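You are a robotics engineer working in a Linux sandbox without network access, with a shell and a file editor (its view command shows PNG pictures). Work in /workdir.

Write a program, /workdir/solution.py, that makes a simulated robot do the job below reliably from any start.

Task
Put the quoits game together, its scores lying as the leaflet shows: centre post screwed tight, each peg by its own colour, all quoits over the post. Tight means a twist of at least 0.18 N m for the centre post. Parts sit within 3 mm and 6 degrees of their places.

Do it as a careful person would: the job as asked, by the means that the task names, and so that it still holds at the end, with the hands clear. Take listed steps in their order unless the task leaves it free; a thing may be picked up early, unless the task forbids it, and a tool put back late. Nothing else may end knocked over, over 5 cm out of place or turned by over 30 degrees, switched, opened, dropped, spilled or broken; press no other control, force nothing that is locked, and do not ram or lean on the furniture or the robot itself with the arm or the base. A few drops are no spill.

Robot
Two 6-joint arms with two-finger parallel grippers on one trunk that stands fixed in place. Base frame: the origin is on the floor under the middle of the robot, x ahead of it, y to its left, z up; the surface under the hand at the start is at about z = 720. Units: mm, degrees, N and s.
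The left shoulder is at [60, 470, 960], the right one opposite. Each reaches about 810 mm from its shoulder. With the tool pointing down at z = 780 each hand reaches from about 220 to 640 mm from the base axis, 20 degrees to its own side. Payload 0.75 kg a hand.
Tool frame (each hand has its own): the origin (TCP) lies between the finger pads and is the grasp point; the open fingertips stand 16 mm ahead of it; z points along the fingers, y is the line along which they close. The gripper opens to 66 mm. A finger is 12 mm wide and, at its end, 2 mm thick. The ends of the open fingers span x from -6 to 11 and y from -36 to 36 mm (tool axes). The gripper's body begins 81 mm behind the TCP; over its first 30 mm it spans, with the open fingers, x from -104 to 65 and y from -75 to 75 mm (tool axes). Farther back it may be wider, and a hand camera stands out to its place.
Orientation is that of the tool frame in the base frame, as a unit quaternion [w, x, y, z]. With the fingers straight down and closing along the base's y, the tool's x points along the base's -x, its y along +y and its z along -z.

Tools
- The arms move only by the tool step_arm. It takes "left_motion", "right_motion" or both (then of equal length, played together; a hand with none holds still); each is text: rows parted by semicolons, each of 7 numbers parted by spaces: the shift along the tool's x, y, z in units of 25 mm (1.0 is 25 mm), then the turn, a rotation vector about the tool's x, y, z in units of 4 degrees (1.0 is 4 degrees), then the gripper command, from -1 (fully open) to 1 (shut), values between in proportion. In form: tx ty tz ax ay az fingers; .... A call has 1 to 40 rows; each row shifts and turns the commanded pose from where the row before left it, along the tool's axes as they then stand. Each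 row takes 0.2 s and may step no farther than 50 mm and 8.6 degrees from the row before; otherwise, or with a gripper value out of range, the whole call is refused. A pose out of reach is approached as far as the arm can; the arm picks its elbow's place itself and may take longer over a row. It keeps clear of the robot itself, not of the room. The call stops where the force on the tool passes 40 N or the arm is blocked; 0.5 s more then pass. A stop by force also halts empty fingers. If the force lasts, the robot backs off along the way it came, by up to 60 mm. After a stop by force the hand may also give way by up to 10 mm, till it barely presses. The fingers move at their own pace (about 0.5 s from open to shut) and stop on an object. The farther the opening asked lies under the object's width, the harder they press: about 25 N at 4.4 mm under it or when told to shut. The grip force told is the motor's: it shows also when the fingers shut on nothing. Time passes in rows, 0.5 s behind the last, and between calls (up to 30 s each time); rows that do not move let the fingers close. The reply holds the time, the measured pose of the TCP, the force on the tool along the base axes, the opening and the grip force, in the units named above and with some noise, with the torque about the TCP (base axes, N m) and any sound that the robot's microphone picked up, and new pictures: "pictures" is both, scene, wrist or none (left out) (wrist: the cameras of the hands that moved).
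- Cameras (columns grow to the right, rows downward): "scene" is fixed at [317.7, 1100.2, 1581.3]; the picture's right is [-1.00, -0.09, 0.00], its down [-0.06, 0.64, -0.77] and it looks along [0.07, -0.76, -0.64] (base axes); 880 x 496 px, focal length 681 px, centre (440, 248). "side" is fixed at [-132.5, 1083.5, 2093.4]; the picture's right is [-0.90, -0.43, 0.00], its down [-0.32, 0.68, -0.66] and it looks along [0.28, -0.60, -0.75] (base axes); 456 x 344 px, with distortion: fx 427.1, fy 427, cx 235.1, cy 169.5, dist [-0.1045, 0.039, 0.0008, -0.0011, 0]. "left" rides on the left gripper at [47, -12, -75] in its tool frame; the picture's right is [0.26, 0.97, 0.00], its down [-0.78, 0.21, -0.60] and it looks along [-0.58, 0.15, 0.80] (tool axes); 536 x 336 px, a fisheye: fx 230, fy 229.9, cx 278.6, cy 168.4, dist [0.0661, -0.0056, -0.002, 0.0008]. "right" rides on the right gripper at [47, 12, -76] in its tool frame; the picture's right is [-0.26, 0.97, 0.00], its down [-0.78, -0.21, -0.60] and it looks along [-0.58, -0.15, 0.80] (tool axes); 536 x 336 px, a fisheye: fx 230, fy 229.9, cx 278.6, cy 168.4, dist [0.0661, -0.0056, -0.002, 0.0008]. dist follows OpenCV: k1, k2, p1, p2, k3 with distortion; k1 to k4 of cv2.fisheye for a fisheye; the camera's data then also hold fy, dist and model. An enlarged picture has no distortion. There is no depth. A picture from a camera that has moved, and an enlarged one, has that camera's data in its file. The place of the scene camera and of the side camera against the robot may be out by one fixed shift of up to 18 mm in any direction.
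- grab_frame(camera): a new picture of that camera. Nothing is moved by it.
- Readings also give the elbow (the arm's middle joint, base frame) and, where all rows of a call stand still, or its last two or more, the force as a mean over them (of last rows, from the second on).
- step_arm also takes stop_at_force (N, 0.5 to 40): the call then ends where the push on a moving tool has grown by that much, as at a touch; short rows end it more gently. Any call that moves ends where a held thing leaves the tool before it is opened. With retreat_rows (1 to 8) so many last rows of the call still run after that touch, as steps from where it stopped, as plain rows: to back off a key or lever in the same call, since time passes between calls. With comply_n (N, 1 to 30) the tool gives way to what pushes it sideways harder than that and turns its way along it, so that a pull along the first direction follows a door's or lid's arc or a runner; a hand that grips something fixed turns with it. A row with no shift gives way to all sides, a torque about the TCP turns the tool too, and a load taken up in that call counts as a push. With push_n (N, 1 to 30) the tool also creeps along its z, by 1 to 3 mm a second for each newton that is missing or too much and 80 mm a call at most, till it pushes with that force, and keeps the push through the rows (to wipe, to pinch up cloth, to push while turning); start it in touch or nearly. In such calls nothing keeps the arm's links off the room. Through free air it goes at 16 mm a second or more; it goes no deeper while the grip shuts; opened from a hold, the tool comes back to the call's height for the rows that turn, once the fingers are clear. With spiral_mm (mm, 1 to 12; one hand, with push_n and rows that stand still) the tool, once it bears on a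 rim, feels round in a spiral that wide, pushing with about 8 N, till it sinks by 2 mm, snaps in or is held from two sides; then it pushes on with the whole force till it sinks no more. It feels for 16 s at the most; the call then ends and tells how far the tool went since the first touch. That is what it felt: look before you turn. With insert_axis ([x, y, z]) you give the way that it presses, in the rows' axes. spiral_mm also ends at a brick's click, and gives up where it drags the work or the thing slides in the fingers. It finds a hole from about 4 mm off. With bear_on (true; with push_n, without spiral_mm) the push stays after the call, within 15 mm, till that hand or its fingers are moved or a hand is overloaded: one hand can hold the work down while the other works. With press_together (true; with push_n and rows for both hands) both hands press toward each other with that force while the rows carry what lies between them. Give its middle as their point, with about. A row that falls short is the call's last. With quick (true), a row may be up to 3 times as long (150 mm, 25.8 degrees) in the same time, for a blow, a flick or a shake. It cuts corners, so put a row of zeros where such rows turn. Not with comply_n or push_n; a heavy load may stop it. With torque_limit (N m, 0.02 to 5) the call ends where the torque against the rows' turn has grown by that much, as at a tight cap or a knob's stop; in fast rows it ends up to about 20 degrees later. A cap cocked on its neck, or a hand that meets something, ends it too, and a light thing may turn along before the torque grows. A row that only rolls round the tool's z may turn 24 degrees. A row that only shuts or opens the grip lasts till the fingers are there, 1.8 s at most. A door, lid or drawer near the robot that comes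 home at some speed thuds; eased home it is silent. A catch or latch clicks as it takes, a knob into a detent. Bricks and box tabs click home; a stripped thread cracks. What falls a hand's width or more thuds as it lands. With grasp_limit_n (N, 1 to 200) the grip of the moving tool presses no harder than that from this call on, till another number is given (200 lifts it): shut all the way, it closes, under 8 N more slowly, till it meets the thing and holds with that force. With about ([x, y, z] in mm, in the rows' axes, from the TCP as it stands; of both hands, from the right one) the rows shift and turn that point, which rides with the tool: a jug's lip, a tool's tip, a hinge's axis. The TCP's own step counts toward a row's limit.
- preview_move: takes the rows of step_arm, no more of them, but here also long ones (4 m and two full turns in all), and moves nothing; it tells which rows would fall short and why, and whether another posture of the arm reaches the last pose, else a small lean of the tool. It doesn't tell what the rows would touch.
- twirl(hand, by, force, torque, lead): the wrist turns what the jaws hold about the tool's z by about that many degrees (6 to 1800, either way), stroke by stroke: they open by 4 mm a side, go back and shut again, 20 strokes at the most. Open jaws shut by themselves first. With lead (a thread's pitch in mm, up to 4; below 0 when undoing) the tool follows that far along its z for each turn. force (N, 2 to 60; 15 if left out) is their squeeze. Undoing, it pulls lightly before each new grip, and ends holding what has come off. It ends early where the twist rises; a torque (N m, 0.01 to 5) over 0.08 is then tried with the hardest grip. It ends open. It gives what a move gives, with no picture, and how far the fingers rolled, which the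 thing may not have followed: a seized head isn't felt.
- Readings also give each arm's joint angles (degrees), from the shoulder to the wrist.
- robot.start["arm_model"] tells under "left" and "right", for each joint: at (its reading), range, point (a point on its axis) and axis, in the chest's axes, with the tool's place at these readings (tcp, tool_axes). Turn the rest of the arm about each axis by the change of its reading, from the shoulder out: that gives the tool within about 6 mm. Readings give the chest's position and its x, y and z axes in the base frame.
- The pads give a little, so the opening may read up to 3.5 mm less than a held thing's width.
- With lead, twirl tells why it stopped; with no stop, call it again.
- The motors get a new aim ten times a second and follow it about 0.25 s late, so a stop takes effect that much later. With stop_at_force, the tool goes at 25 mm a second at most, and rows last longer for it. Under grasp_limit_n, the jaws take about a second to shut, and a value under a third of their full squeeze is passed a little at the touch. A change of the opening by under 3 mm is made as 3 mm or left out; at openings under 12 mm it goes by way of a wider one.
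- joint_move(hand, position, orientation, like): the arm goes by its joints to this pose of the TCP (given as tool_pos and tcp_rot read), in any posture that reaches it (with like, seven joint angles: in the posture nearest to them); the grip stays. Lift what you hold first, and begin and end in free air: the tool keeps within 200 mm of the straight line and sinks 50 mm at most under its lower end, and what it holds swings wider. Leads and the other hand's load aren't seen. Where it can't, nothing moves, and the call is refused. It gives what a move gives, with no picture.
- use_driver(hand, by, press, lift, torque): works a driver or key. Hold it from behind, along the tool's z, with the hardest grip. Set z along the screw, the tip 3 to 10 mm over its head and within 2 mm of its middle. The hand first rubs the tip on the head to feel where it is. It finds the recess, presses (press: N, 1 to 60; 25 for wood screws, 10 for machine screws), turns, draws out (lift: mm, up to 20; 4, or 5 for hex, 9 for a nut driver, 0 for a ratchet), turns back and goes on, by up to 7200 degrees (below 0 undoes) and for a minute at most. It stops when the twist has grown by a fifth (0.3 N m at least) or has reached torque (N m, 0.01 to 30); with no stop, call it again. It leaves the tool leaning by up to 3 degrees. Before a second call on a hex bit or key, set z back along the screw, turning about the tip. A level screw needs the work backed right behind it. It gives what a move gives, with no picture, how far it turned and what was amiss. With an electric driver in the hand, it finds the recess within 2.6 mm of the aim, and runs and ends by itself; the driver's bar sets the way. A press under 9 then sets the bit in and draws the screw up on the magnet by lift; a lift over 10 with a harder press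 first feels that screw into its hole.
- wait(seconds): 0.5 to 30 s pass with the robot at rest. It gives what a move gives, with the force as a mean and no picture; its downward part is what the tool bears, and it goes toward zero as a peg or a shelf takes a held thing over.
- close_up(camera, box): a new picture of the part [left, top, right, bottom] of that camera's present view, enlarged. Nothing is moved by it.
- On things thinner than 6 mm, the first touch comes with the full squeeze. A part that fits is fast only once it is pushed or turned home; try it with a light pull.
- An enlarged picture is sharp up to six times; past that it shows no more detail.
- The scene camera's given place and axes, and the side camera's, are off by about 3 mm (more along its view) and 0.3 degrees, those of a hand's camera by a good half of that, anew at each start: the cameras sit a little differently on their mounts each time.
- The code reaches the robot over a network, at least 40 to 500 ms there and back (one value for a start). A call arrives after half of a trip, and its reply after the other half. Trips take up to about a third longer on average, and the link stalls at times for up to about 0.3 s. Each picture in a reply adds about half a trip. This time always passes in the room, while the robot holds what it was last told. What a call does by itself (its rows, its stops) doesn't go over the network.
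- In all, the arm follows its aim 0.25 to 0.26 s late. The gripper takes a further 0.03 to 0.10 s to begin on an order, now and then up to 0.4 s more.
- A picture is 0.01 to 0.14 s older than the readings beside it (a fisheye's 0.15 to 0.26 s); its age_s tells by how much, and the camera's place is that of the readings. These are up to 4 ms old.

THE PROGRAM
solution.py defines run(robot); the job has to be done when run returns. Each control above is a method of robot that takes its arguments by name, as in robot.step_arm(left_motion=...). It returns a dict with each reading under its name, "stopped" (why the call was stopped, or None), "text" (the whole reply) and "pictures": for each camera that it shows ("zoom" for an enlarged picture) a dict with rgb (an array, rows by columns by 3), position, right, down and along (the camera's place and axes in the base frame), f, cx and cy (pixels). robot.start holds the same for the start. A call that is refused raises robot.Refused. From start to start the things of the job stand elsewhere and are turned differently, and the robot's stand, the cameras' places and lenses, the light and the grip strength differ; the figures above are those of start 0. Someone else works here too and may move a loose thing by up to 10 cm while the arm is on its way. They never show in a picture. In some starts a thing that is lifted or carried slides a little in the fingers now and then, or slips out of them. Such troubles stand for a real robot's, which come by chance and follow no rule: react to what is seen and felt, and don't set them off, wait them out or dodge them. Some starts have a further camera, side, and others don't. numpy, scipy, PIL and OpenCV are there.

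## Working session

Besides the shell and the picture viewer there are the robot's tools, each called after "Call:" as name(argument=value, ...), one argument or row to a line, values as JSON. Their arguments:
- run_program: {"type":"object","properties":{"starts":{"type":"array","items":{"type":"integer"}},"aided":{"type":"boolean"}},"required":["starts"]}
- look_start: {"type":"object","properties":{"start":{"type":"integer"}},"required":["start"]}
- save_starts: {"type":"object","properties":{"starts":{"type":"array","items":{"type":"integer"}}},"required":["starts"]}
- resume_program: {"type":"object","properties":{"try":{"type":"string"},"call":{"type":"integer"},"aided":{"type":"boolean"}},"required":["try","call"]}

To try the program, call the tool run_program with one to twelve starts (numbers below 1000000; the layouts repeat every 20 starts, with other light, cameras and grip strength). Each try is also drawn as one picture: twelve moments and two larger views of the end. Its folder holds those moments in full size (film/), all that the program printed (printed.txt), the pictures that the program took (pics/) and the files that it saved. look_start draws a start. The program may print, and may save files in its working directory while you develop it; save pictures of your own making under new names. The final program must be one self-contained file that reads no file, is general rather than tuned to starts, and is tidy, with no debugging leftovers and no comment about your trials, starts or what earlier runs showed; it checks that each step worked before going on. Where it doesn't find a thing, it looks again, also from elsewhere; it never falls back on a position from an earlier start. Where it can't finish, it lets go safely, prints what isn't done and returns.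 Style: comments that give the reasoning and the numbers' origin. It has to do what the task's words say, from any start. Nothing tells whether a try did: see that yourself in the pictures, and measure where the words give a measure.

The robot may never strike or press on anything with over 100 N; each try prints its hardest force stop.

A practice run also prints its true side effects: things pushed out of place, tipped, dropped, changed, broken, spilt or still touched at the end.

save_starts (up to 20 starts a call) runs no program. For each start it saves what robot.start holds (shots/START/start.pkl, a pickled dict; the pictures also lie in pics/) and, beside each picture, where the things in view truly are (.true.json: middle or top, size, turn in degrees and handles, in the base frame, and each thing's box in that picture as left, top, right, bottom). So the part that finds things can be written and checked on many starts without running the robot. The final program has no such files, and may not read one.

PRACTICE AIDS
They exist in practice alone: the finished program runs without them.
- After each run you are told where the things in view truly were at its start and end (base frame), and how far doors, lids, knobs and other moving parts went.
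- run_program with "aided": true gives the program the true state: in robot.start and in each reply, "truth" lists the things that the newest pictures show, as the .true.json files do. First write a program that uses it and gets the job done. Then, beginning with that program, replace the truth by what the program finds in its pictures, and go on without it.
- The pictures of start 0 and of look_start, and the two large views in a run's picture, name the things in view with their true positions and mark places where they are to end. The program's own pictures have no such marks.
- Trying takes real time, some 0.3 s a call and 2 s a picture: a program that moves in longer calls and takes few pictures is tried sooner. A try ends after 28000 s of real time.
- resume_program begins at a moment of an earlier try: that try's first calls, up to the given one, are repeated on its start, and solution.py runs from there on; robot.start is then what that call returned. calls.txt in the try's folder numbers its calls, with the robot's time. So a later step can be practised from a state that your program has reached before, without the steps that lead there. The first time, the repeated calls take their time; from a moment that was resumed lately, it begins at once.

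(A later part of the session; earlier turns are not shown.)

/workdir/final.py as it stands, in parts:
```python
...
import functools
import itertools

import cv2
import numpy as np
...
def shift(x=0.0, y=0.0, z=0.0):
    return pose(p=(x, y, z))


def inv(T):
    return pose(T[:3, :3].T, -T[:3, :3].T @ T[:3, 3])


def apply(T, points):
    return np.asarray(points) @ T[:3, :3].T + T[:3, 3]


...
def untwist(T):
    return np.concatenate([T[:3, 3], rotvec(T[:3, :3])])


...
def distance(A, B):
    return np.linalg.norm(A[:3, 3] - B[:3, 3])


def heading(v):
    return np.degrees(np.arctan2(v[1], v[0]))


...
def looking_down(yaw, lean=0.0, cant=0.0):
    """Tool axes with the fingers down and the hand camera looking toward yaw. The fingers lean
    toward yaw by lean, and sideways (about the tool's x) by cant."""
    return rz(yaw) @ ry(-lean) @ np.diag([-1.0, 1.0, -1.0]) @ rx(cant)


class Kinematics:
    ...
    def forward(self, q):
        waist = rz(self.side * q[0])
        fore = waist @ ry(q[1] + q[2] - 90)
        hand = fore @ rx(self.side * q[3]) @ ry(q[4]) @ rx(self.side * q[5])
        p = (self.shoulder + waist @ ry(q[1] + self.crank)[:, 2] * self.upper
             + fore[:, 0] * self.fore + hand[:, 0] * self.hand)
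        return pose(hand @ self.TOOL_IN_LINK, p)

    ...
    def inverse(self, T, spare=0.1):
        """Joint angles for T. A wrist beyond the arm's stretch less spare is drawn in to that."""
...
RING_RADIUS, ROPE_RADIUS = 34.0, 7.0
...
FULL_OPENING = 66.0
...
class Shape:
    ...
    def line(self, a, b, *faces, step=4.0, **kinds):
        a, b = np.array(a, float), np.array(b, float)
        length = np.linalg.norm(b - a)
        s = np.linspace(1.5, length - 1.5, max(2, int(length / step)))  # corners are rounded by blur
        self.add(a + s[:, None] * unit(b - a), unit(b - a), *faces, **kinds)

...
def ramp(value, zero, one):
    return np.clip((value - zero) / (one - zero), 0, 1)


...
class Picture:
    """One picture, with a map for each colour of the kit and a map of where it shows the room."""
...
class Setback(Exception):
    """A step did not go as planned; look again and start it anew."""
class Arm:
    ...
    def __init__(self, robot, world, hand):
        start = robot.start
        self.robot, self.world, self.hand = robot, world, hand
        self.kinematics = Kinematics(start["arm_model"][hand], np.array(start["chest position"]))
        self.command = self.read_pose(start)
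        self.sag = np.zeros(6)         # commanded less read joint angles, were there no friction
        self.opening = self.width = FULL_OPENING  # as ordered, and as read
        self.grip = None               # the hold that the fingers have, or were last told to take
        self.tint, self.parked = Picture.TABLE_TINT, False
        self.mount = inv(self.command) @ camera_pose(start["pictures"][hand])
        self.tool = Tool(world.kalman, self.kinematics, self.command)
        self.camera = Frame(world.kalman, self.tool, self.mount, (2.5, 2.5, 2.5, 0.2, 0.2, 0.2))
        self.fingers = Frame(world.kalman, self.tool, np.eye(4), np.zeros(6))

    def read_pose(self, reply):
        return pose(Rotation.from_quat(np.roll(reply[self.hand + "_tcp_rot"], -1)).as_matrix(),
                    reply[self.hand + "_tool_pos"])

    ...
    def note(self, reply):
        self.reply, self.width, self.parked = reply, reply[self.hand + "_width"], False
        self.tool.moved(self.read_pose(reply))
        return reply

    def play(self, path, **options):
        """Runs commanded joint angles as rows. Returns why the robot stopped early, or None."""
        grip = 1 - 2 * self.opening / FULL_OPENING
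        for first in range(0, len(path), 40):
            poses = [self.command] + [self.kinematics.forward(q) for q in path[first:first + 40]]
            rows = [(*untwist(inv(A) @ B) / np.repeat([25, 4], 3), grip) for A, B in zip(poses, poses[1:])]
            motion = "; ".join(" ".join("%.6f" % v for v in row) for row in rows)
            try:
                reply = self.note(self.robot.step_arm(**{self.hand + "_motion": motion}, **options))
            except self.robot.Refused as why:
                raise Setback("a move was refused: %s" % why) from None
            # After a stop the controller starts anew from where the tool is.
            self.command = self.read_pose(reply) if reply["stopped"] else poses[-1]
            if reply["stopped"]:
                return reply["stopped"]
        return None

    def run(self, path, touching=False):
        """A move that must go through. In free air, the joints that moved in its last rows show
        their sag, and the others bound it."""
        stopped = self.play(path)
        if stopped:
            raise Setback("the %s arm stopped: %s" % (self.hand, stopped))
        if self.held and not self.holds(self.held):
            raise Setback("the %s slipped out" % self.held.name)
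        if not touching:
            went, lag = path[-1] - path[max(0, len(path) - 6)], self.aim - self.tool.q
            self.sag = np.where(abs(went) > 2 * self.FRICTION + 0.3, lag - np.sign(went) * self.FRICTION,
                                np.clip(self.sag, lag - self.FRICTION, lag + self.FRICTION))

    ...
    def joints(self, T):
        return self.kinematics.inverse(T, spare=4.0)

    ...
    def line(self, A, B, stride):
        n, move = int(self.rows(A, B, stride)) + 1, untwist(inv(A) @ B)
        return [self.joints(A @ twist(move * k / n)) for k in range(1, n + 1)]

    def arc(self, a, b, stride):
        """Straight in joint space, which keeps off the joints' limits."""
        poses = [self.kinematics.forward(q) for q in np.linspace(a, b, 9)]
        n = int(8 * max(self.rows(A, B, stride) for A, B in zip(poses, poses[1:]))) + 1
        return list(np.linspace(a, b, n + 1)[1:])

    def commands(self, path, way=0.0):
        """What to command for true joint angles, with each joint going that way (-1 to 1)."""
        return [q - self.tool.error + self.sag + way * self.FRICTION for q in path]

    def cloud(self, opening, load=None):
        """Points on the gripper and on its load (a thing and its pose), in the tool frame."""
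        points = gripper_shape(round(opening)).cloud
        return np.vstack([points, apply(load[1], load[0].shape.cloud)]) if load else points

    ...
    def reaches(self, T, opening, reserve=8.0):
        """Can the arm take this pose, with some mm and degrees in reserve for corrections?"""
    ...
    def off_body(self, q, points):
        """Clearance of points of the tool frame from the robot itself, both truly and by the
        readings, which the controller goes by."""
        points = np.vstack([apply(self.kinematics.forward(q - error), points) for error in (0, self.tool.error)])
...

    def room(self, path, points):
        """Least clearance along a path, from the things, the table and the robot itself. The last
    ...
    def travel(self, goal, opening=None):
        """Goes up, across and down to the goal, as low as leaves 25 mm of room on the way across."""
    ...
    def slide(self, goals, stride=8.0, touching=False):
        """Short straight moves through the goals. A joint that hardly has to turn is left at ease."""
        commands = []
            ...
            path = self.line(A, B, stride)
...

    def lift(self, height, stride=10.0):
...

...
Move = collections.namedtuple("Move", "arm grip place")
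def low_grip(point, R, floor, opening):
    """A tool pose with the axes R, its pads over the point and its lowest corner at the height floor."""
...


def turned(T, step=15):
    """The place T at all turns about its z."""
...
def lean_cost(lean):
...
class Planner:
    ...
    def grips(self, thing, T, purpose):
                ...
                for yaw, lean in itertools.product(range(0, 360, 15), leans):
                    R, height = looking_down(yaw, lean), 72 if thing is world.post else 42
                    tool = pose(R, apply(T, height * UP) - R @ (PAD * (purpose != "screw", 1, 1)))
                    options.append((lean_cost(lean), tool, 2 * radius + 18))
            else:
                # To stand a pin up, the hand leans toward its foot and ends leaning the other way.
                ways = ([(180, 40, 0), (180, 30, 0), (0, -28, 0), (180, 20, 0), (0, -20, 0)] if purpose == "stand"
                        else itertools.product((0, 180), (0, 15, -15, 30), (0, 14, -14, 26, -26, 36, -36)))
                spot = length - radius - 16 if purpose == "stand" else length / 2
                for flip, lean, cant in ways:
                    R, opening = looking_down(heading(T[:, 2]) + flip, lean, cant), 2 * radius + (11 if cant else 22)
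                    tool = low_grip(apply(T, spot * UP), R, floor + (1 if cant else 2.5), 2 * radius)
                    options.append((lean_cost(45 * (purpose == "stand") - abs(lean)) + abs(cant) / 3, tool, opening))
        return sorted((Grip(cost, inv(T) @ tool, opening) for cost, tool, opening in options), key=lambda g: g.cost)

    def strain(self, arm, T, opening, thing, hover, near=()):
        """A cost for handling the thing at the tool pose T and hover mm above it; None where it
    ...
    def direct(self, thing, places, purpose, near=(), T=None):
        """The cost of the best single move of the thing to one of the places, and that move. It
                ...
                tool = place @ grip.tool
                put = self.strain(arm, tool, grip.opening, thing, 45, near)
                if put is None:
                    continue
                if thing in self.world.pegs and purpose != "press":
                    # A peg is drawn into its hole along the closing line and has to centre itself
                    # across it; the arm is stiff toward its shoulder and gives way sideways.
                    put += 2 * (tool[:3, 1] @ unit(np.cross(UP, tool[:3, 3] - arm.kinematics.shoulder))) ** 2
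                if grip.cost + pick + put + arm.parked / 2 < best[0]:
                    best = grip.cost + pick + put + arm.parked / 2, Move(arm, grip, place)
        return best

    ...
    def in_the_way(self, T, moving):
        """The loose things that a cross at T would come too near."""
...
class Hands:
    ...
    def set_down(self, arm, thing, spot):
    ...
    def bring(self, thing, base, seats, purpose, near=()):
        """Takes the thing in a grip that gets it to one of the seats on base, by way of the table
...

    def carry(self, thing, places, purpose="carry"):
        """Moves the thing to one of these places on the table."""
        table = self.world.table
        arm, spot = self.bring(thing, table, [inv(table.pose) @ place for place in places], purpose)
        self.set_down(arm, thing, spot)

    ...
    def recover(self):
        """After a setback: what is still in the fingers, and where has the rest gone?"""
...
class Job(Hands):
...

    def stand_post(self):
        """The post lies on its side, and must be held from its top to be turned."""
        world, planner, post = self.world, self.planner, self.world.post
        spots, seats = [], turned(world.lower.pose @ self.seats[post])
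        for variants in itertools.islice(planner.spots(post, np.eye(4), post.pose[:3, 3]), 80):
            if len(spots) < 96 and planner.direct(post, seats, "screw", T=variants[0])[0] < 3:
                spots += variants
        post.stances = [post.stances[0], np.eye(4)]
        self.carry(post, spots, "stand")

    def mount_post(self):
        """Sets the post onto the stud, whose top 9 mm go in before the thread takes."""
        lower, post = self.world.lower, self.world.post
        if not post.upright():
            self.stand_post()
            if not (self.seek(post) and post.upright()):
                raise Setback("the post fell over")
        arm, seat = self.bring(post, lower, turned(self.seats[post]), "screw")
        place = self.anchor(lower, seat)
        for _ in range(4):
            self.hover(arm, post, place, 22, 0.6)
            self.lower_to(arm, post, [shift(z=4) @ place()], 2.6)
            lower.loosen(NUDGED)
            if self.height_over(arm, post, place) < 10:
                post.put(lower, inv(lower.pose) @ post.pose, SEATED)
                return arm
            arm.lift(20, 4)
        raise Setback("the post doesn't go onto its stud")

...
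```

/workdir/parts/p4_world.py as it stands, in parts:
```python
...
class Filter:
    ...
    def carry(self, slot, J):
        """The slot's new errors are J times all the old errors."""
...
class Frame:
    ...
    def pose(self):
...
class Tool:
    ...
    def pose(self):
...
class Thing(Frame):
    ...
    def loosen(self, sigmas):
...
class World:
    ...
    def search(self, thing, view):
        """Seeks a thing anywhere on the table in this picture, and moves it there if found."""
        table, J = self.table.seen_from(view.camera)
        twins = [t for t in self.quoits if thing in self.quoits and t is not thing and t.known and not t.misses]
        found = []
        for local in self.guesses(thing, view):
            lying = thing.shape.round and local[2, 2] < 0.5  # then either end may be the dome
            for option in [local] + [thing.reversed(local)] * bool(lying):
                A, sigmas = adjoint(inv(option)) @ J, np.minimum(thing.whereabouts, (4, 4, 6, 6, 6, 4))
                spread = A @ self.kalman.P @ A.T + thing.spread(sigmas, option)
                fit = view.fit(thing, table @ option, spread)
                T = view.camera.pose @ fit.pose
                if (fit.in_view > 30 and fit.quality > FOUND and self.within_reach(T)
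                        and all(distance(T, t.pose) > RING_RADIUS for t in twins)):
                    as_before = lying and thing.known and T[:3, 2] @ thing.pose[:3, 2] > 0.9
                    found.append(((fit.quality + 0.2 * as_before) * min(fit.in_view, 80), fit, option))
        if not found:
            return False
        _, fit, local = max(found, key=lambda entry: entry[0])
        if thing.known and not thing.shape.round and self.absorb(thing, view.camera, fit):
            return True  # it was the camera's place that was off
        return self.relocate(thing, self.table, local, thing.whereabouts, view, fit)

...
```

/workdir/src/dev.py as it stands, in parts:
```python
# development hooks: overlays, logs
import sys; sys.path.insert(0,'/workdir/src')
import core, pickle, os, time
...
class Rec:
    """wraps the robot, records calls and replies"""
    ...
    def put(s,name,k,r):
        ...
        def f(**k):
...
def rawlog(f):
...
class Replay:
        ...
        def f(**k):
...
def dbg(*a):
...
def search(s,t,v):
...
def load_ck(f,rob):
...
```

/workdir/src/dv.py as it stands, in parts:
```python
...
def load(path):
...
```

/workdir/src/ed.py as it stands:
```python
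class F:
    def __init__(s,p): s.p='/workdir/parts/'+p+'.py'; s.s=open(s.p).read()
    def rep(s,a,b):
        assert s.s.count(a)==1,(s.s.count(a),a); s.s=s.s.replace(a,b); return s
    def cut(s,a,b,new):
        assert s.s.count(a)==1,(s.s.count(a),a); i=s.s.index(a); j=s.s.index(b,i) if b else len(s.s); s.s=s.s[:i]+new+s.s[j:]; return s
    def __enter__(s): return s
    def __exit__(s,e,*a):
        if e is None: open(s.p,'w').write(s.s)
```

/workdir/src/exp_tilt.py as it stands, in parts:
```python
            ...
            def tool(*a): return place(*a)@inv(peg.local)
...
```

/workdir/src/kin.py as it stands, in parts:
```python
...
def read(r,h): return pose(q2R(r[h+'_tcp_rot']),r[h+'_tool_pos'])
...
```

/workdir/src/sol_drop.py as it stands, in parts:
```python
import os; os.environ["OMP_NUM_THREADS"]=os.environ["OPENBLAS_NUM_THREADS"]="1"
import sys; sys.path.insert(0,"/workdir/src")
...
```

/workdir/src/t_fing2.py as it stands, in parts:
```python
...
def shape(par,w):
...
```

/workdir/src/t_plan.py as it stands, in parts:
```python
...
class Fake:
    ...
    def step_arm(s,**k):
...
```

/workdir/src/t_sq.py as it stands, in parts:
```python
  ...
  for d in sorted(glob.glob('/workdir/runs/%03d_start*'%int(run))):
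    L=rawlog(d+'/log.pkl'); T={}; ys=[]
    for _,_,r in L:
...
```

```bash
cd /workdir && cat > solution.py <<'EOF'
import os; os.environ["OMP_NUM_THREADS"]=os.environ["OPENBLAS_NUM_THREADS"]="1"
import sys,re; sys.path.insert(0,"/workdir/src")
from dev import *
cv2.setNumThreads(1)
def run(robot):
    rob=Rec(robot); rob.f=None; J=load_ck('/workdir/runs/046_start107/ck_121.pkl',rob)
    r=rob.wait(seconds=0.5)
    for a in J.arms:
        a.note(r); a.command=a.read_pose(r)
    a=J.arms[0]; W=J.world; P=J.planner; post=W.post
    down=a.command[:3,:3].T@np.array([0,0,-10.])/25
    r=rob.step_arm(left_motion='; '.join(['%f %f %f 0 0 0 -1'%tuple(down)]*3)); print([l for l in r['text'].split('\n') if not l.startswith(('left_','right_','chest'))], r['stopped'], [k for k in r if not k.startswith(('left_','right_'))])
    r=rob.step_arm(left_motion='; '.join(['%f %f %f 0 0 0 -1'%tuple(-down)]*3)); a.note(r)
    a.lift(80); a.travel(pose(looking_down(0),(380,350,950)))
    def pv(Ts,opening):
        qs=[a.joints(T)-a.tool.error for T in Ts]
        poses=[a.kinematics.forward(q) for q in [*np.linspace(a.aim,qs[0],7),*qs[1:]]]
        rows=[(*untwist(inv(A)@B)/np.repeat([25,4],3),1-2*opening/66) for A,B in zip(poses,poses[1:])]
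        try: r=rob.preview_move(left_motion='; '.join(' '.join('%f'%v for v in row) for row in rows))
        except rob.Refused as e: return 'REF'+str(e)
        return r.get('left hand would fall short')
    cases=[(204,377,-115),(220,338,359),(198,500,283),(205,450,90),(200,250,90),(210,420,60),(210,520,120),(215,470,0),(195,330,100)]
    for x,y,yaw in cases:
        T=pose(rz(yaw))@post.stances[0]; T[:2,3]+=(x,y)-apply(T,post.shape.middle)[:2]; post.put(W.table,T,NUDGED); T=post.pose
        opts=[]
        for flip,lean,cant,spot in itertools.product((0,180),(0,15,-15,30,-30,42),(0,14,-14,26,-26,36,-36,44,-44),(51,22,78)):
            R,opening=looking_down(heading(T[:,2])+flip,lean,cant),26+(11 if cant else 22)
            opts.append((lean_cost(lean)+abs(cant)/3+(spot!=51),(flip,lean,cant,spot),low_grip(apply(T,spot*UP),R,721,26),opening))
        ok=[];n=0
        for c,k,G,o in sorted(opts,key=lambda e:e[0]):
            if P.strain(a,G,o,post,35) is None: continue
            n+=1
            if not pv([shift(z=z)@G for z in (130,97,65,32,0)],o): ok.append((n,k))
            if len(ok)>=3 or n>=45: break
        print(x,y,yaw,n,ok)
EOF
```

```text
(no output)
```

Call:
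resume_program(
  try="045_start107",
  call=128,
)

```text
start 107: the program ran to its end; ended at 309 s after 93 calls; force stops 0; side effects: none; picture: runs/050_start107/film.png
truly, at the start (base frame, mm): lower cross bar middle [322.0, 168.0, 739.0], turned -7.0 degrees; upper cross bar middle [372.0, -4.0, 732.0], turned 47.0 degrees; red quoit peg middle [436.0, 339.0, 772.0], turned -87.0 degrees; blue quoit peg middle [430.0, 443.0, 772.0], turned -87.0 degrees; green quoit peg middle [438.0, 287.0, 772.0], turned -87.0 degrees; yellow quoit peg middle [433.0, 391.0, 772.0], turned -87.0 degrees; rope quoit middle [254.0, -284.0, 727.0], turned 118.0 degrees; rope quoit middle [410.0, -262.0, 727.0], turned -109.0 degrees; rope quoit middle [697.0, -221.0, 727.0], turned 17.0 degrees; centre post middle [220.0, 328.0, 733.0], turned 85.0 degrees; leaflet middle [655.0, 144.0, 853.0], turned -89.0 degrees
truly, at the end (base frame, mm): lower cross bar middle [348.0, 84.0, 739.0], turned -135.0 degrees; upper cross bar middle [348.0, 84.0, 732.0], turned -45.0 degrees; red quoit peg middle [436.0, 339.0, 772.0], turned -87.0 degrees; blue quoit peg middle [430.0, 443.0, 772.0], turned -87.0 degrees; green quoit peg middle [438.0, 287.0, 772.0], turned -87.0 degrees; yellow quoit peg middle [433.0, 391.0, 772.0], turned -87.0 degrees; rope quoit middle [254.0, -284.0, 727.0], turned 118.0 degrees; rope quoit middle [410.0, -262.0, 727.0], turned -109.0 degrees; rope quoit middle [697.0, -221.0, 727.0], turned 17.0 degrees; centre post middle [204.0, 377.0, 733.0], turned 177.0 degrees; leaflet middle [655.0, 144.0, 853.0], turned -89.0 degrees
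['clock: 287.2', "left hand out of reach, approached as far as the arm can: row 1 (row 1: the arm would meet the robot's body; short by 5.0 mm and 0.0 degrees)", "left joints allow a turn about the tool's z of: [110.0, 0.0]"] None ['stopped', 'text', 'clock', 'left hand out of reach, approached as far as the arm can', "left joints allow a turn about the tool's z of", 'chest position', 'chest axes', 'pictures']
204 377 -115 13 [(5, (0, 15, 26, 22)), (6, (180, -15, -26, 22)), (13, (0, 30, 26, 22))]
220 338 359 3 [(1, (0, 0, 0, 78)), (2, (0, -15, 0, 78)), (3, (180, 15, 0, 78))]
198 500 283 0 []
205 450 90 15 [(13, (0, -30, -44, 22)), (15, (180, 42, 36, 22))]
200 250 90 38 []
210 420 60 4 [(2, (0, -30, -14, 78)), (3, (0, -15, -26, 78)), (4, (180, 15, 26, 78))]
210 520 120 3 [(1, (180, -30, 14, 22)), (2, (0, 15, -26, 22)), (3, (180, -15, 26, 22))]
215 470 0 3 [(1, (0, -15, 0, 78)), (2, (0, -30, 0, 51)), (3, (0, -30, 0, 78))]
195 330 100 9 []
```

```bash
cd /workdir && cat > /tmp/t.py <<'EOF'
import sys,re,glob,collections; sys.path.insert(0,'/workdir/src')
from dev import *
J=load_ck('/workdir/runs/046_start107/ck_121.pkl',None); a=J.arms[0]
out,err=pickle.load(open('/workdir/runs/048_start107/pv.pkl','rb'))
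for G,o,t in out:
    if not t: continue
    row=int(re.search(r'row (\d)',t).group(1)); z=(170,130,97,65,32,0)[row-1]; short=float(re.search(r'short by (\S+)',t).group(1))
    T=shift(z=z+short)@G; q=a.kinematics.inverse(T); c=a.cloud(o); P=apply(a.kinematics.forward(q-err),c)
    r=np.linalg.norm((P-a.kinematics.shoulder)[:,:2],axis=1); i=r.argmin(); j=P[:,0].argmin()
    print(row,short,t[t.index(':')+2:t.index(';')][-16:],'off %.0f'%min(a.off_body(a.kinematics.inverse(shift(z=h)@G),c) for h in (0,35)),'col %.0f'%r[i],P[i].round(),c[i].round(),'minx',P[j].round())
C=collections.Counter()
for d in sorted(glob.glob('/workdir/runs/04[046]_start*')):
    for n,(name,k,r) in enumerate(rawlog(d+'/log.pkl')):
        if isinstance(r,dict):
            for key in r:
                if 'out of reach' in key: C[d[-12:]]+=1; C[d[-12:]]<3 and print(d[-12:],n,r[key][-110:])
print(C)
EOF
cd /tmp && python3 /tmp/t.py | cut -c1-170 | head -60
```

```text
4 26.0 the robot's body off 5 col 139 [195. 438. 931.] [ 34. -76. -81.] minx [173. 373. 952.]
4 28.0 the robot's body off 5 col 139 [191. 424. 937.] [-14.  76. -81.] minx [177. 381. 951.]
4 26.0 the robot's body off 8 col 144 [199. 431. 933.] [ -2. -76. -84.] minx [182. 372. 837.]
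4 19.0 the robot's body off 5 col 150 [181. 382. 831.] [  8. -21.  16.] minx [178. 373. 834.]
4 20.0 the robot's body off 5 col 151 [181. 381. 832.] [-2. 21. 16.] minx [179. 372. 835.]
4 18.0 the robot's body off 10 col 153 [185. 381. 829.] [  8. -21.  16.] minx [183. 374. 834.]
1 37.0 at the shoulder) off 6 col 130 [ 177.  526. 1088.] [-115.   24.  -88.] minx [ 159.  561. 1061.]
1 46.0 at the shoulder) off 13 col 152 [ 128.  334. 1082.] [-115.  -24.  -88.] minx [ 128.  287. 1072.]
1 37.0 at the shoulder) off 23 col 172 [ 166.  335. 1092.] [-115.  -24.  -88.] minx [ 163.  288. 1084.]
1 44.0 at the shoulder) off 15 col 184 [205. 358. 957.] [ -2. -21.  16.] minx [ 157.  271. 1082.]
1 48.0 at the shoulder) off 8 col 184 [207. 359. 965.] [ -2. -21.  16.] minx [ 150.  259. 1076.]
5 10.0 the robot's body off 5 col 176 [212. 382. 893.] [ 34. -76. -81.] minx [168. 231. 879.]
6 28.0 the robot's body off 8 col 143 [195. 421. 852.] [ 65. -24. -63.] minx [173. 366. 874.]
4 24.0 the robot's body off 10 col 137 [193. 440. 915.] [ 65. -24. -63.] minx [183. 389. 833.]
4 24.0 the robot's body off 9 col 136 [196. 457. 970.] [-115.   24.  -88.] minx [182. 388. 833.]
4 13.0 the robot's body off 14 col 148 [206. 446. 904.] [ 65. -24. -63.] minx [187. 388. 828.]
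4 5.0 the robot's body off 13 col 151 [211. 466. 949.] [-115.   24.  -88.] minx [187. 385. 820.]
5 18.0 the robot's body off 5 col 160 [196. 386. 877.] [-38.  76. -81.] minx [172. 322. 898.]
4 20.0 the robot's body off 7 col 187 [201. 346. 937.] [ 34. -76. -81.] minx [174. 280. 939.]
4 24.0 the robot's body off 11 col 185 [204. 355. 941.] [-38.  76. -81.] minx [178. 288. 943.]
/044_start67 139 row 4 (row 4: the arm would meet the robot's body; short by 8.0 mm and 0.0 degrees)
/044_start67 144 row 5 (row 5: the arm would meet the robot's body; short by 5.0 mm and 0.0 degrees)
Counter({'/044_start67': 2})
```

```bash
cd /workdir && cat > /tmp/e.py <<'EOF'
import sys; sys.path.insert(0,'/workdir/src')
from ed import F
with F('p1_geometry') as f:
    f.rep('import itertools\n','import itertools\nimport re\n')
with F('p5_arm') as f:
    f.rep('''        self.tint, self.parked = Picture.TABLE_TINT, False
''','''        self.tint, self.parked = Picture.TABLE_TINT, False
        self.previews = {}             # what the controller said of poses close to the robot
''')
    f.cut('''    def play(self, path, **options):''','''    def run(self, path, touching=False):''','''    def motion(self, path, opening):
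        """Commanded joint angles, as the argument that gives the robot their rows."""
        poses = [self.command] + [self.kinematics.forward(q) for q in path]
        rows = [(*untwist(inv(A) @ B) / np.repeat([25, 4], 3), 1 - 2 * opening / FULL_OPENING)
                for A, B in zip(poses, poses[1:])]
        return {self.hand + "_motion": "; ".join(" ".join("%.6f" % v for v in row) for row in rows)}

    def play(self, path, **options):
        """Runs commanded joint angles. Returns why the robot stopped early, or None."""
        path = self.arc(self.aim, path[0], 45)[:-1] + list(path)  # the last aim may lie far beyond a halted tool
        for piece in (path[first:first + 40] for first in range(0, len(path), 40)):
            try:
                reply = self.note(self.robot.step_arm(**self.motion(piece, self.opening), **options))
            except self.robot.Refused as why:
                raise Setback("a move was refused: %s" % why) from None
            # After a stop the controller starts anew from where the tool is.
            self.command = self.read_pose(reply) if reply["stopped"] else self.kinematics.forward(piece[-1])
            if reply["stopped"]:
                return reply["stopped"]
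        return None

    def allowed(self, T, opening):
        """Would the controller let the tool come down to T? Close to the robot it has to be asked,
        as it also keeps off housings that stand out up to 30 mm from the plate and the column."""
        descent = [self.joints(shift(z=height) @ T) for height in (100, 65, 30, 0)]
        key = (*descent[-1].round(), opening)
        if key not in self.previews and min(self.off_body(q, self.cloud(opening)) for q in descent) < 30:
            descent = self.commands(descent)
            approach = list(np.linspace(self.aim, descent[0], 7)[1:-1])
            with contextlib.suppress(self.robot.Refused):
                reply = self.robot.preview_move(**self.motion(approach + descent, opening))
                short = re.findall(r"\\d+", reply.get(self.hand + " hand would fall short", "").split("(")[0])
                self.previews[key] = all(int(row) <= len(approach) for row in short)
                dbg("   preview", T[:3, 3], short)
        return self.previews.get(key, True)

''')
    f.rep('''        if not touching:
            went, lag''','''        if not touching:
            if distance(self.command, self.read_pose(self.reply)) > 40:  # twice what it sags
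                raise Setback("the %s arm is held back" % self.hand)
            went, lag''')
with F('p6_plan') as f:
    f.rep('''                if grip.cost + pick + put + arm.parked / 2 < best[0]:
                    best = grip.cost + pick + put + arm.parked / 2, Move(arm, grip, place)
''','''                cost, stops = grip.cost + pick + put + arm.parked / 2, [T @ grip.tool] * (not holder) + [tool]
                if cost < best[0] and all(arm.allowed(stop, grip.opening) for stop in stops):
                    best = cost, Move(arm, grip, place)
''')
    f.rep('''                spot = length - radius - 16 if purpose == "stand" else length / 2
                for flip, lean, cant in ways:
''','''                spots = [length - radius - 16] if purpose == "stand" else length * np.array([0.5, 0.22, 0.76])
                for (flip, lean, cant), spot in itertools.product(ways, spots):
''')
    f.rep('''                    options.append((lean_cost(45 * (purpose == "stand") - abs(lean)) + abs(cant) / 3, tool, opening))
''','''                    cost = lean_cost(45 * (purpose == "stand") - abs(lean)) + abs(cant) / 3 + 2 * (spot != spots[0])
                    options.append((cost, tool, opening))
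''')
with F('p4_world') as f:
    f.rep('''        twins = [t for t in self.quoits if thing in self.quoits and t is not thing and t.known and not t.misses]
''','''        # A quoit looks like the others, and the post much like the red peg.
        twins = [apply(t.pose, t.shape.middle) for t in self.kit if t is not thing and not t.missing
                 and t.shape.round and thing.shape.round and t.wooden == thing.wooden]
''')
    f.rep('''                        and all(distance(T, t.pose) > RING_RADIUS for t in twins)):
''','''                        and all(np.linalg.norm(apply(T, thing.shape.middle) - twin) > RING_RADIUS for twin in twins)):
''')
with F('p8_job') as f:
    f.cut('''    def stand_post(self):''','''    def mount_post(self):''','''    def stand_post(self):
        """The post lies on its side, and must be held from its top to be turned. Should it topple,
        it would roll far; so it is first taken in among the kit, away from the table's edge."""
        world, planner, post = self.world, self.planner, self.world.post
        amid = np.mean([thing.pose[:3, 3] for thing in (post, world.lower, world.rack)], axis=0)
        spots, seats = [], turned(world.lower.pose @ self.seats[post])
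        for variants in itertools.islice(planner.spots(post, np.eye(4), amid), 80):
            if len(spots) < 96 and planner.direct(post, seats, "screw", T=variants[0])[0] < 3:
                spots += [inv(world.table.pose) @ T for T in variants]
        post.stances = [post.stances[0], np.eye(4)]
        arm, spot = self.bring(post, world.table, spots, "stand")
        inward = shift(*(spot[:2, 3] - apply(post.pose, post.shape.middle)[:2])) @ arm.pose
        points = arm.cloud(arm.width, (post, post.local))
        if arm.reaches(inward, arm.width) and arm.room(arm.line(arm.pose, inward, 20), points) > 12:
            dbg("INWARD")
            arm.slide([inward], 20)
        self.set_down(arm, post, spot)

''')
with F('p7_hands') as f:
    f.rep('''    def carry(self, thing, places, purpose="carry"):''','''    def carry(self, thing, places):''')
    f.rep('''for place in places], purpose)
        self.set_down''','''for place in places], "carry")
        self.set_down''')
EOF
python3 /tmp/e.py && python3 src/build.py; cat src/plan_all.sh; cat src/t_plan.py 2>/dev/null | head -70
```

```text
lines 2217 longest 120 over120 0 used once: []
export OMP_NUM_THREADS=1 OPENBLAS_NUM_THREADS=1; cd /workdir; (timeout 560 python3 src/t_plan.py $(seq 0 9) >/tmp/o1 2>&1 & timeout 560 python3 src/t_plan.py $(seq 10 19) > /tmp/o2 2>&1; wait); cat /tmp/o1 /tmp/o2 | cut -c1-400
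# dry run of the whole job on surveyed layouts, with a perfect robot and no pictures
import sys; sys.path.insert(0,'/workdir/src')
from t_sv import *
import traceback
class Fake:
    class Refused(Exception): pass
    def __init__(s,J): s.J=J; s.T={a.hand:a.kinematics.forward(a.tool.q) for a in J.arms}; s.n=0; s.rows=0; s.strokes=0; s.truth=None
    def step_arm(s,**k):
        s.n+=1; r={'stopped':None}
        for a in s.J.arms:
            h=a.hand
            if h+'_motion' in k:
                for row in k[h+'_motion'].split(';'):
                    v=np.array(row.split(),float); s.rows+=1
                    if np.linalg.norm(v[:3])>2 or (np.linalg.norm(v[3:6])>2.15 and (abs(v[:5]).max()>1e-4 or abs(v[5])>6)): raise s.Refused(row)
                    s.T[h]=s.T[h]@twist(v[:6]*np.repeat([25,4],3))
            T=s.T[h]; r.update({h+'_tool_pos':T[:3,3],h+'_tcp_rot':np.roll(Rotation.from_matrix(T[:3,:3]).as_quat(),1),h+'_width':np.mean(a.held.shape.span) if a.held else a.opening,h+'_grip_force':0,h+'_contact_force':0,h+'_ft_torque':[0,0,.3*(s.J.turned>1440)]})
        return r
def setup(i):
    core.dbg=dev.dbg=lambda *a:0
    Arm.look=dev.look; J,T,views=replay(i); W=J.world; W.fit_leaflet(views); W.fit_rack(); J.planner.map_table(views)
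    for t in W.kit: t.misses=0
    J.racked={p:inv(W.rack.pose)@p.pose for p in W.pegs}
    rob=Fake(J); Arm.look=lambda s,d=None: setattr(rob,'n',rob.n+1); Arm.holds=lambda s,t:True; Arm.FRICTION=np.zeros(6); Arm.press=lambda s,f,p,g=None: g is not None and s.slide([g]); Arm.error=dev._err
    for a in J.arms: a.robot=rob; a.command=rob.T[a.hand]
    J.robot=rob
    return J,rob
if __name__=='__main__':
  for i in sys.argv[1:]:
    J,rob=setup(i); out=[]
    def d(*a):
        if a[0]=='TAKE': out.append('%s/%s%.0f'%(a[1][:3] if a[1][0]!='q' else 'q',a[2][0],a[3]))
        elif a[0]=='SET DOWN': out.append('>%d,%d'%tuple(a[2][:2]))
        elif a[0]=='site': out.append('site(%d %d,%d %d)'%(a[1],*a[2][:2],a[3]))
        elif a[0]=='SETBACK' and out[-1:]!=['!!'+str(a[1])]: out.append('!!'+str(a[1]))
    core.dbg=d; core.print=lambda *a:0; t0=time.time()
    try: J.assemble(); J.finish()
    except Exception: traceback.print_exc()
    import t_map; cv2.imwrite('/tmp/map%s.png'%i,t_map.draw(J,i))
    print(i,'%.0fs %d calls %d rows'%(time.time()-t0,rob.n,rob.rows),' '.join(out),'UNDONE' if not all(J.done(t) for t in J.world.kit[1:]) else 'ok',flush=True)
```

```bash
cd /workdir && python3 - <<'EOF'
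s=open('src/t_plan.py').read()
s=s.replace("    def step_arm(s,**k):","    def preview_move(s,**k): s.pv=getattr(s,'pv',0)+1; return {}\n    def step_arm(s,**k):")
s=s.replace("out.append('site(%d %d,%d %d)'%(a[1],*a[2][:2],a[3]))","out.append('site(%d %d,%d %d far%d)'%(a[1],*a[2][:2],a[3],np.linalg.norm((apply(J.planner.site,[(118,0,0),(-118,0,0),(0,118,0),(0,-118,0)])-J.arms[0].kinematics.shoulder)[:,:2],axis=1).max()-J.arms[0].kinematics.stretch))\n        elif a[0]=='INWARD': out.append('IN')")
s=s.replace("'%.0fs %d calls %d rows'%(time.time()-t0,rob.n,rob.rows)","'%.0fs pv%d'%(time.time()-t0,getattr(rob,'pv',0))")
open('src/t_plan.py','w').write(s)
EOF
bash src/plan_all.sh
```

```text
Traceback (most recent call last):
  File "/workdir/src/t_plan.py", line 39, in <module>
    try: J.assemble(); J.finish()
         ~~~~~~~~~~^^
  File "/workdir/parts/p8_job.py", line 302, in assemble
    self.plant_pegs()
    ~~~~~~~~~~~~~~~^^
  File "/workdir/parts/p8_job.py", line 293, in plant_pegs
    planted = [self.attempt(self.plant_peg, peg) for peg in self.world.pegs]
               ~~~~~~~~~~~~^^^^^^^^^^^^^^^^^^^^^
  File "/workdir/parts/p8_job.py", line 279, in attempt
    self.recover()
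    ~~~~~~~~~~~~^^
  File "/workdir/parts/p7_hands.py", line 328, in recover
    if thing.parent is world.table and thing.misses and not self.seek(thing) and thing is not world.lower:
                                                            ~~~~~~~~~^^^^^^^
  File "/workdir/parts/p7_hands.py", line 89, in seek
    self.sweep(arm, self.STATIONS, thing)
    ~~~~~~~~~~^^^^^^^^^^^^^^^^^^^^^^^^^^^
  File "/workdir/parts/p7_hands.py", line 41, in sweep
    views.append((arm.look().picture, arm.camera.pose))
                  ^^^^^^^^^^^^^^^^^^
AttributeError: 'NoneType' object has no attribute 'picture'
Traceback (most recent call last):
  File "/workdir/src/t_plan.py", line 41, in <module>
    import t_map; cv2.imwrite('/tmp/map%s.png'%i,t_map.draw(J,i))
    ^^^^^^^^^^^^
  File "/workdir/src/t_map.py", line 3, in <module>
    import mont
  File "/workdir/src/mont.py", line 2, in <module>
    d=glob.glob('/workdir/runs/%03d_start%s'%(int(sys.argv[1]),sys.argv[2]))[0]; a,b=int(sys.argv[3]),int(sys.argv[4]); out=sys.argv[5]
      ~~~~~~~~~~~~~~~~~~~~~~~~~~~~~~~~~~~~~~~~~~~~~~~~~~~~~~~~~~~~~~~~~~~~~~^^^
IndexError: list index out of range
Traceback (most recent call last):
  File "/workdir/src/t_plan.py", line 39, in <module>
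    try: J.assemble(); J.finish()
         ~~~~~~~~~~^^
  File "/workdir/parts/p8_job.py", line 302, in assemble
    self.plant_pegs()
    ~~~~~~~~~~~~~~~^^
  File "/workdir/parts/p8_job.py", line 293, in plant_pegs
    planted = [self.attempt(self.plant_peg, peg) for peg in self.world.pegs]
               ~~~~~~~~~~~~^^^^^^^^^^^^^^^^^^^^^
  File "/workdir/parts/p8_job.py", line 279, in attempt
    self.recover()
    ~~~~~~~~~~~~^^
  File "/workdir/parts/p7_hands.py", line 328, in recover
    if thing.parent is world.table and thing.misses and not self.seek(thing) and thing is not world.lower:
                                                            ~~~~~~~~~^^^^^^^
  File "/workdir/parts/p7_hands.py", line 89, in seek
    self.sweep(arm, self.STATIONS, thing)
    ~~~~~~~~~~^^^^^^^^^^^^^^^^^^^^^^^^^^^
  File "/workdir/parts/p7_hands.py", line 41, in sweep
    views.append((arm.look().picture, arm.camera.pose))
                  ^^^^^^^^^^^^^^^^^^
AttributeError: 'NoneType' object has no attribute 'picture'
Traceback (most recent call last):
  File "/workdir/src/t_plan.py", line 41, in <module>
    import t_map; cv2.imwrite('/tmp/map%s.png'%i,t_map.draw(J,i))
    ^^^^^^^^^^^^
  File "/workdir/src/t_map.py", line 3, in <module>
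    import mont
  File "/workdir/src/mont.py", line 2, in <module>
    d=glob.glob('/workdir/runs/%03d_start%s'%(int(sys.argv[1]),sys.argv[2]))[0]; a,b=int(sys.argv[3]),int(sys.argv[4]); out=sys.argv[5]
      ~~~~~~~~~~~~~~~~~~~~~~~~~~~~~~~~~~~~~~~~~~~~~~~~~~~~~~~~~~~~~~~~~~~~~~^^^
IndexError: list index out of range
```

```bash
cd /workdir && sed -i "/import t_map/d; s/^    J.robot=rob$/    J.robot=rob; J.inspect=lambda:0/" src/t_plan.py && bash src/plan_all.sh
```

```text
0 51s pv5 site(1 409,200 -179 far-65) low/l1 >410,200 site(0 409,200 -179 far-65) upp/l7 cen/l1 >449,390 cen/l0 red/l0 blu/l0 gre/l0 yel/l0 q/r1 >329,-90 q/l2 q/r0 >359,-30 q/l1 q/r0 >359,-60 q/l1 ok
1 41s pv24 site(1 409,160 -75 far-36) low/l2 >410,160 site(0 409,160 -75 far-36) upp/l7 cen/l1 IN >330,210 cen/l0 red/l0 blu/l0 gre/l0 yel/l0 q/r1 >329,-90 q/l2 q/r0 >359,-30 q/l1 q/r2 >359,-30 q/l1 ok
2 14s pv33 site(1 349,80 -44 far-2) low/l1 >350,80 site(0 349,80 -44 far-2) upp/l5 cen/l1 IN >390,210 cen/l0 red/l0 blu/l0 gre/l0 yel/l0 q/r2 q/r2 q/r2 ok
3 16s pv24 site(1 349,79 -44 far-2) cen/l0 >375,295 low/l5 >350,79 site(0 349,79 -44 far-2) upp/r3 cen/l0 >390,218 cen/l0 IN >360,239 cen/l0 red/l0 blu/l0 gre/l0 yel/l0 q/r2 q/r2 q/r2 ok
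4 17s pv38 site(1 349,120 135 far-33) low/l1 >350,120 site(0 349,120 135 far-33) upp/r3 cen/l3 >255,325 cen/l1 IN >359,270 cen/l0 red/l0 blu/l0 gre/l0 yel/l0 q/r2 q/r2 q/r2 ok
5 27s pv34 site(1 409,159 0 far-44) q/r0 >360,-60 low/l1 >410,160 site(0 409,159 0 far-44) upp/r9 >270,-30 upp/l2 cen/l1 IN >329,240 cen/l0 red/l0 blu/l0 gre/l0 yel/l0 q/l2 q/r0 >330,-60 q/l1 q/r0 >360,-60 q/l1 ok
6 11s pv16 site(0 383,50 38 far41) upp/r5 cen/l0 >390,270 cen/l0 red/l0 blu/l0 gre/l0 yel/l2 q/r2 q/r1 q/r4 ok
7 26s pv57 site(1 349,79 -135 far-2) upp/r0 >389,-119 low/l1 >350,79 site(0 349,79 -135 far-2) upp/r5 >510,0 upp/l3 cen/l5 >300,381 cen/l0 IN >330,299 cen/l0 red/l0 blu/l0 gre/l0 yel/l0 q/r2 q/r2 q/r2 ok
8 16s pv20 site(1 349,79 -45 far-2) upp/r2 >479,-330 low/l1 >350,80 site(0 349,79 -45 far-2) upp/r3 cen/l0 IN >360,240 cen/l0 red/l0 blu/l0 gre/l0 yel/l0 q/r2 q/r2 q/r2 ok
9 52s pv2 site(1 410,239 44 far-70) cen/l0 >494,64 low/l2 >409,240 site(0 410,239 44 far-70) upp/r11 >420,-90 upp/l5 cen/l1 IN >420,60 cen/l0 red/l0 blu/l0 gre/l0 yel/l0 q/r1 >359,-60 q/l2 q/r0 >359,0 q/l0 q/r0 >390,-30 q/l1 ok
10 17s pv17 site(1 349,99 134 far-18) cen/l0 >394,344 low/l1 >350,100 site(0 349,99 134 far-18) upp/r5 cen/l0 >419,248 cen/l0 IN >359,240 cen/l0 red/l0 blu/l0 gre/l0 yel/l0 q/r2 q/r2 q/r2 ok
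11 17s pv12 site(1 369,100 45 far-5) upp/l0 >450,420 low/l2 >370,99 site(0 369,100 45 far-5) upp/l2 cen/l0 >390,218 cen/l0 IN >360,210 cen/l0 red/l0 blu/l0 gre/l0 yel/l0 q/r2 q/r2 q/r2 ok
12 15s pv14 site(1 349,79 -44 far-2) low/l1 >350,80 site(0 349,79 -44 far-2) upp/r3 cen/l1 IN >360,239 cen/l0 red/l0 blu/l0 gre/l0 yel/l0 q/r2 q/r2 q/r2 ok
13 13s pv28 site(1 350,99 -44 far-18) low/l1 >350,100 site(0 350,99 -44 far-18) upp/r3 cen/l0 IN >360,300 cen/l0 red/l0 blu/l0 gre/l0 yel/l0 q/r2 q/r2 q/r2 ok
14 15s pv33 site(1 329,79 -44 far-15) low/l1 >330,80 site(0 329,79 -44 far-15) upp/r4 cen/l0 IN >330,300 cen/l0 red/l0 blu/l0 gre/l0 yel/l0 q/r2 q/r1 q/r1 ok
15 18s pv20 site(1 389,60 0 far16) cen/l0 >330,231 low/r4 >390,59 site(0 389,60 0 far16) upp/r3 cen/l0 >330,188 cen/l0 IN >330,210 cen/l0 red/l0 blu/l2 gre/l0 yel/l2 q/r2 q/r2 q/r2 ok
16 16s pv7 site(1 349,80 135 far-2) upp/l0 >539,180 low/l1 >350,80 site(0 349,80 44 far-2) upp/l2 cen/l0 >359,218 cen/l0 IN >360,240 cen/l0 red/l0 blu/l0 gre/l0 yel/l0 q/r2 q/r2 q/r2 ok
17 14s pv12 site(0 358,94 -123 far-12) upp/l4 cen/l1 >360,278 cen/l0 IN >360,300 cen/l0 red/l0 blu/l0 gre/l0 yel/l0 q/r2 q/r2 q/r2 ok
18 12s pv4 site(1 369,100 -44 far-5) low/l1 >370,100 site(0 369,100 -44 far-5) upp/r7 cen/l1 >360,239 cen/l0 red/l0 blu/l0 gre/l0 yel/l0 q/r2 q/r2 q/r2 ok
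19 15s pv19 site(1 349,59 45 far13) low/l1 >350,60 site(0 349,59 45 far13) upp/l10 >450,-120 upp/r3 cen/l0 >334,165 cen/l0 IN >330,180 cen/l0 red/l0 blu/l0 gre/l0 yel/l2 q/r2 q/r1 q/r2 ok
```

```bash
cd /workdir && cat > /tmp/e.py <<'EOF'
import sys; sys.path.insert(0,'/workdir/src')
from ed import F
with F('p6_plan') as f:
    f.rep('''                rated.append((3 * moving + 6 * ramp(farthest, -65, 45) ** 2 + 4 * ramp(across, 0, 80)
                              + 3 * ramp(holes[:, 0].min(), 280, 245) + 4 * ramp(room, 38, 15)
                              + 1.5 * len(self.in_the_way(T, moving)), moving, T))
''','''                stretching = 6 * ramp(farthest, -65, 45) ** 2 + 8 * ramp(farthest, 5, 45) + 4 * ramp(across, 0, 80)
                crowding = 3 * ramp(holes[:, 0].min(), 280, 245) + 4 * ramp(room, 38, 15)
                rated.append((stretching + crowding + 3 * moving + 1.5 * len(self.in_the_way(T, moving)), moving, T))
''')
EOF
python3 /tmp/e.py; export OMP_NUM_THREADS=1 OPENBLAS_NUM_THREADS=1; python3 src/t_plan.py 6 15 19 | cut -c1-300
cat > solution.py <<'EOF'
import os; os.environ["OMP_NUM_THREADS"]=os.environ["OPENBLAS_NUM_THREADS"]="1"
import sys,re; sys.path.insert(0,"/workdir/src")
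from dev import *
cv2.setNumThreads(1)
def run(robot):
    rob=Rec(robot); J=load_ck('/workdir/runs/046_start107/ck_121.pkl',rob)
    r=rob.wait(seconds=0.5)
    for a in J.arms:
        a.previews={}; a.note(r)
    a=J.arms[0]; J.arms[1].parked=True
    r=rob.joint_move(hand='left',position=[300,370,950],orientation=[0,0,1,0]); a.note(r); a.command=pose(looking_down(0),(300,370,950)); a.opening=66
    J.world.post.misses=1; J.world.lower.loosen(NUDGED)
    try:
        J.recover(); J.mount_post()
    except Setback as e: print(e)
    dbg('END',rob.n,rob.clock)
EOF
```

```text
6 15s pv19 site(1 369,80 -179 far-10) low/l1 >370,80 site(0 369,80 -179 far-10) upp/r3 cen/l0 >390,329 cen/l0 red/l0 blu/l0 gre/l0 yel/l0 q/r2 q/r2 q/r4 ok
15 14s pv15 site(1 389,80 0 far0) cen/l0 >274,14 low/r7 >390,79 site(0 389,80 0 far0) upp/r3 cen/r1 >300,150 cen/l0 red/l0 blu/l0 gre/l0 yel/l0 q/r2 q/r2 q/r2 ok
19 69s pv9 site(1 349,79 45 far-2) upp/r16 >450,-150 low/l1 >350,80 site(0 349,79 45 far-2) !!no arm can move the upper bar site(0 349,79 45 far-2) !!no arm can move the upper bar site(0 349,79 45 far-2) !!no arm can move the upper bar site(0 349,79 45 far-2) !!no arm can move the upper bar site(0 3
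```

Call:
resume_program(
  try="045_start107",
  call=128,
  aided=true,
)

```text
start 107: the program ran to its end; ended at 478 s after 154 calls; force stops 0; side effects: qt post is still touched; picture: runs/051_start107/film.png
truly, at the start (base frame, mm): lower cross bar middle [322.0, 168.0, 739.0], turned -7.0 degrees; upper cross bar middle [372.0, -4.0, 732.0], turned 47.0 degrees; red quoit peg middle [436.0, 339.0, 772.0], turned -87.0 degrees; blue quoit peg middle [430.0, 443.0, 772.0], turned -87.0 degrees; green quoit peg middle [438.0, 287.0, 772.0], turned -87.0 degrees; yellow quoit peg middle [433.0, 391.0, 772.0], turned -87.0 degrees; rope quoit middle [254.0, -284.0, 727.0], turned 118.0 degrees; rope quoit middle [410.0, -262.0, 727.0], turned -109.0 degrees; rope quoit middle [697.0, -221.0, 727.0], turned 17.0 degrees; centre post middle [220.0, 328.0, 733.0], turned 85.0 degrees; leaflet middle [655.0, 144.0, 853.0], turned -89.0 degrees
truly, at the end (base frame, mm): lower cross bar middle [347.0, 85.0, 739.0], turned -134.0 degrees; upper cross bar middle [347.0, 85.0, 733.0], turned -45.0 degrees; red quoit peg middle [436.0, 339.0, 772.0], turned -87.0 degrees; blue quoit peg middle [430.0, 443.0, 772.0], turned -87.0 degrees; green quoit peg middle [438.0, 287.0, 772.0], turned -87.0 degrees; yellow quoit peg middle [433.0, 391.0, 772.0], turned -87.0 degrees; rope quoit middle [254.0, -284.0, 727.0], turned 118.0 degrees; rope quoit middle [410.0, -262.0, 727.0], turned -109.0 degrees; rope quoit middle [697.0, -221.0, 727.0], turned 17.0 degrees; centre post middle [346.0, 86.0, 801.0], turned 82.0 degrees; leaflet middle [655.0, 144.0, 853.0], turned -89.0 degrees
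```

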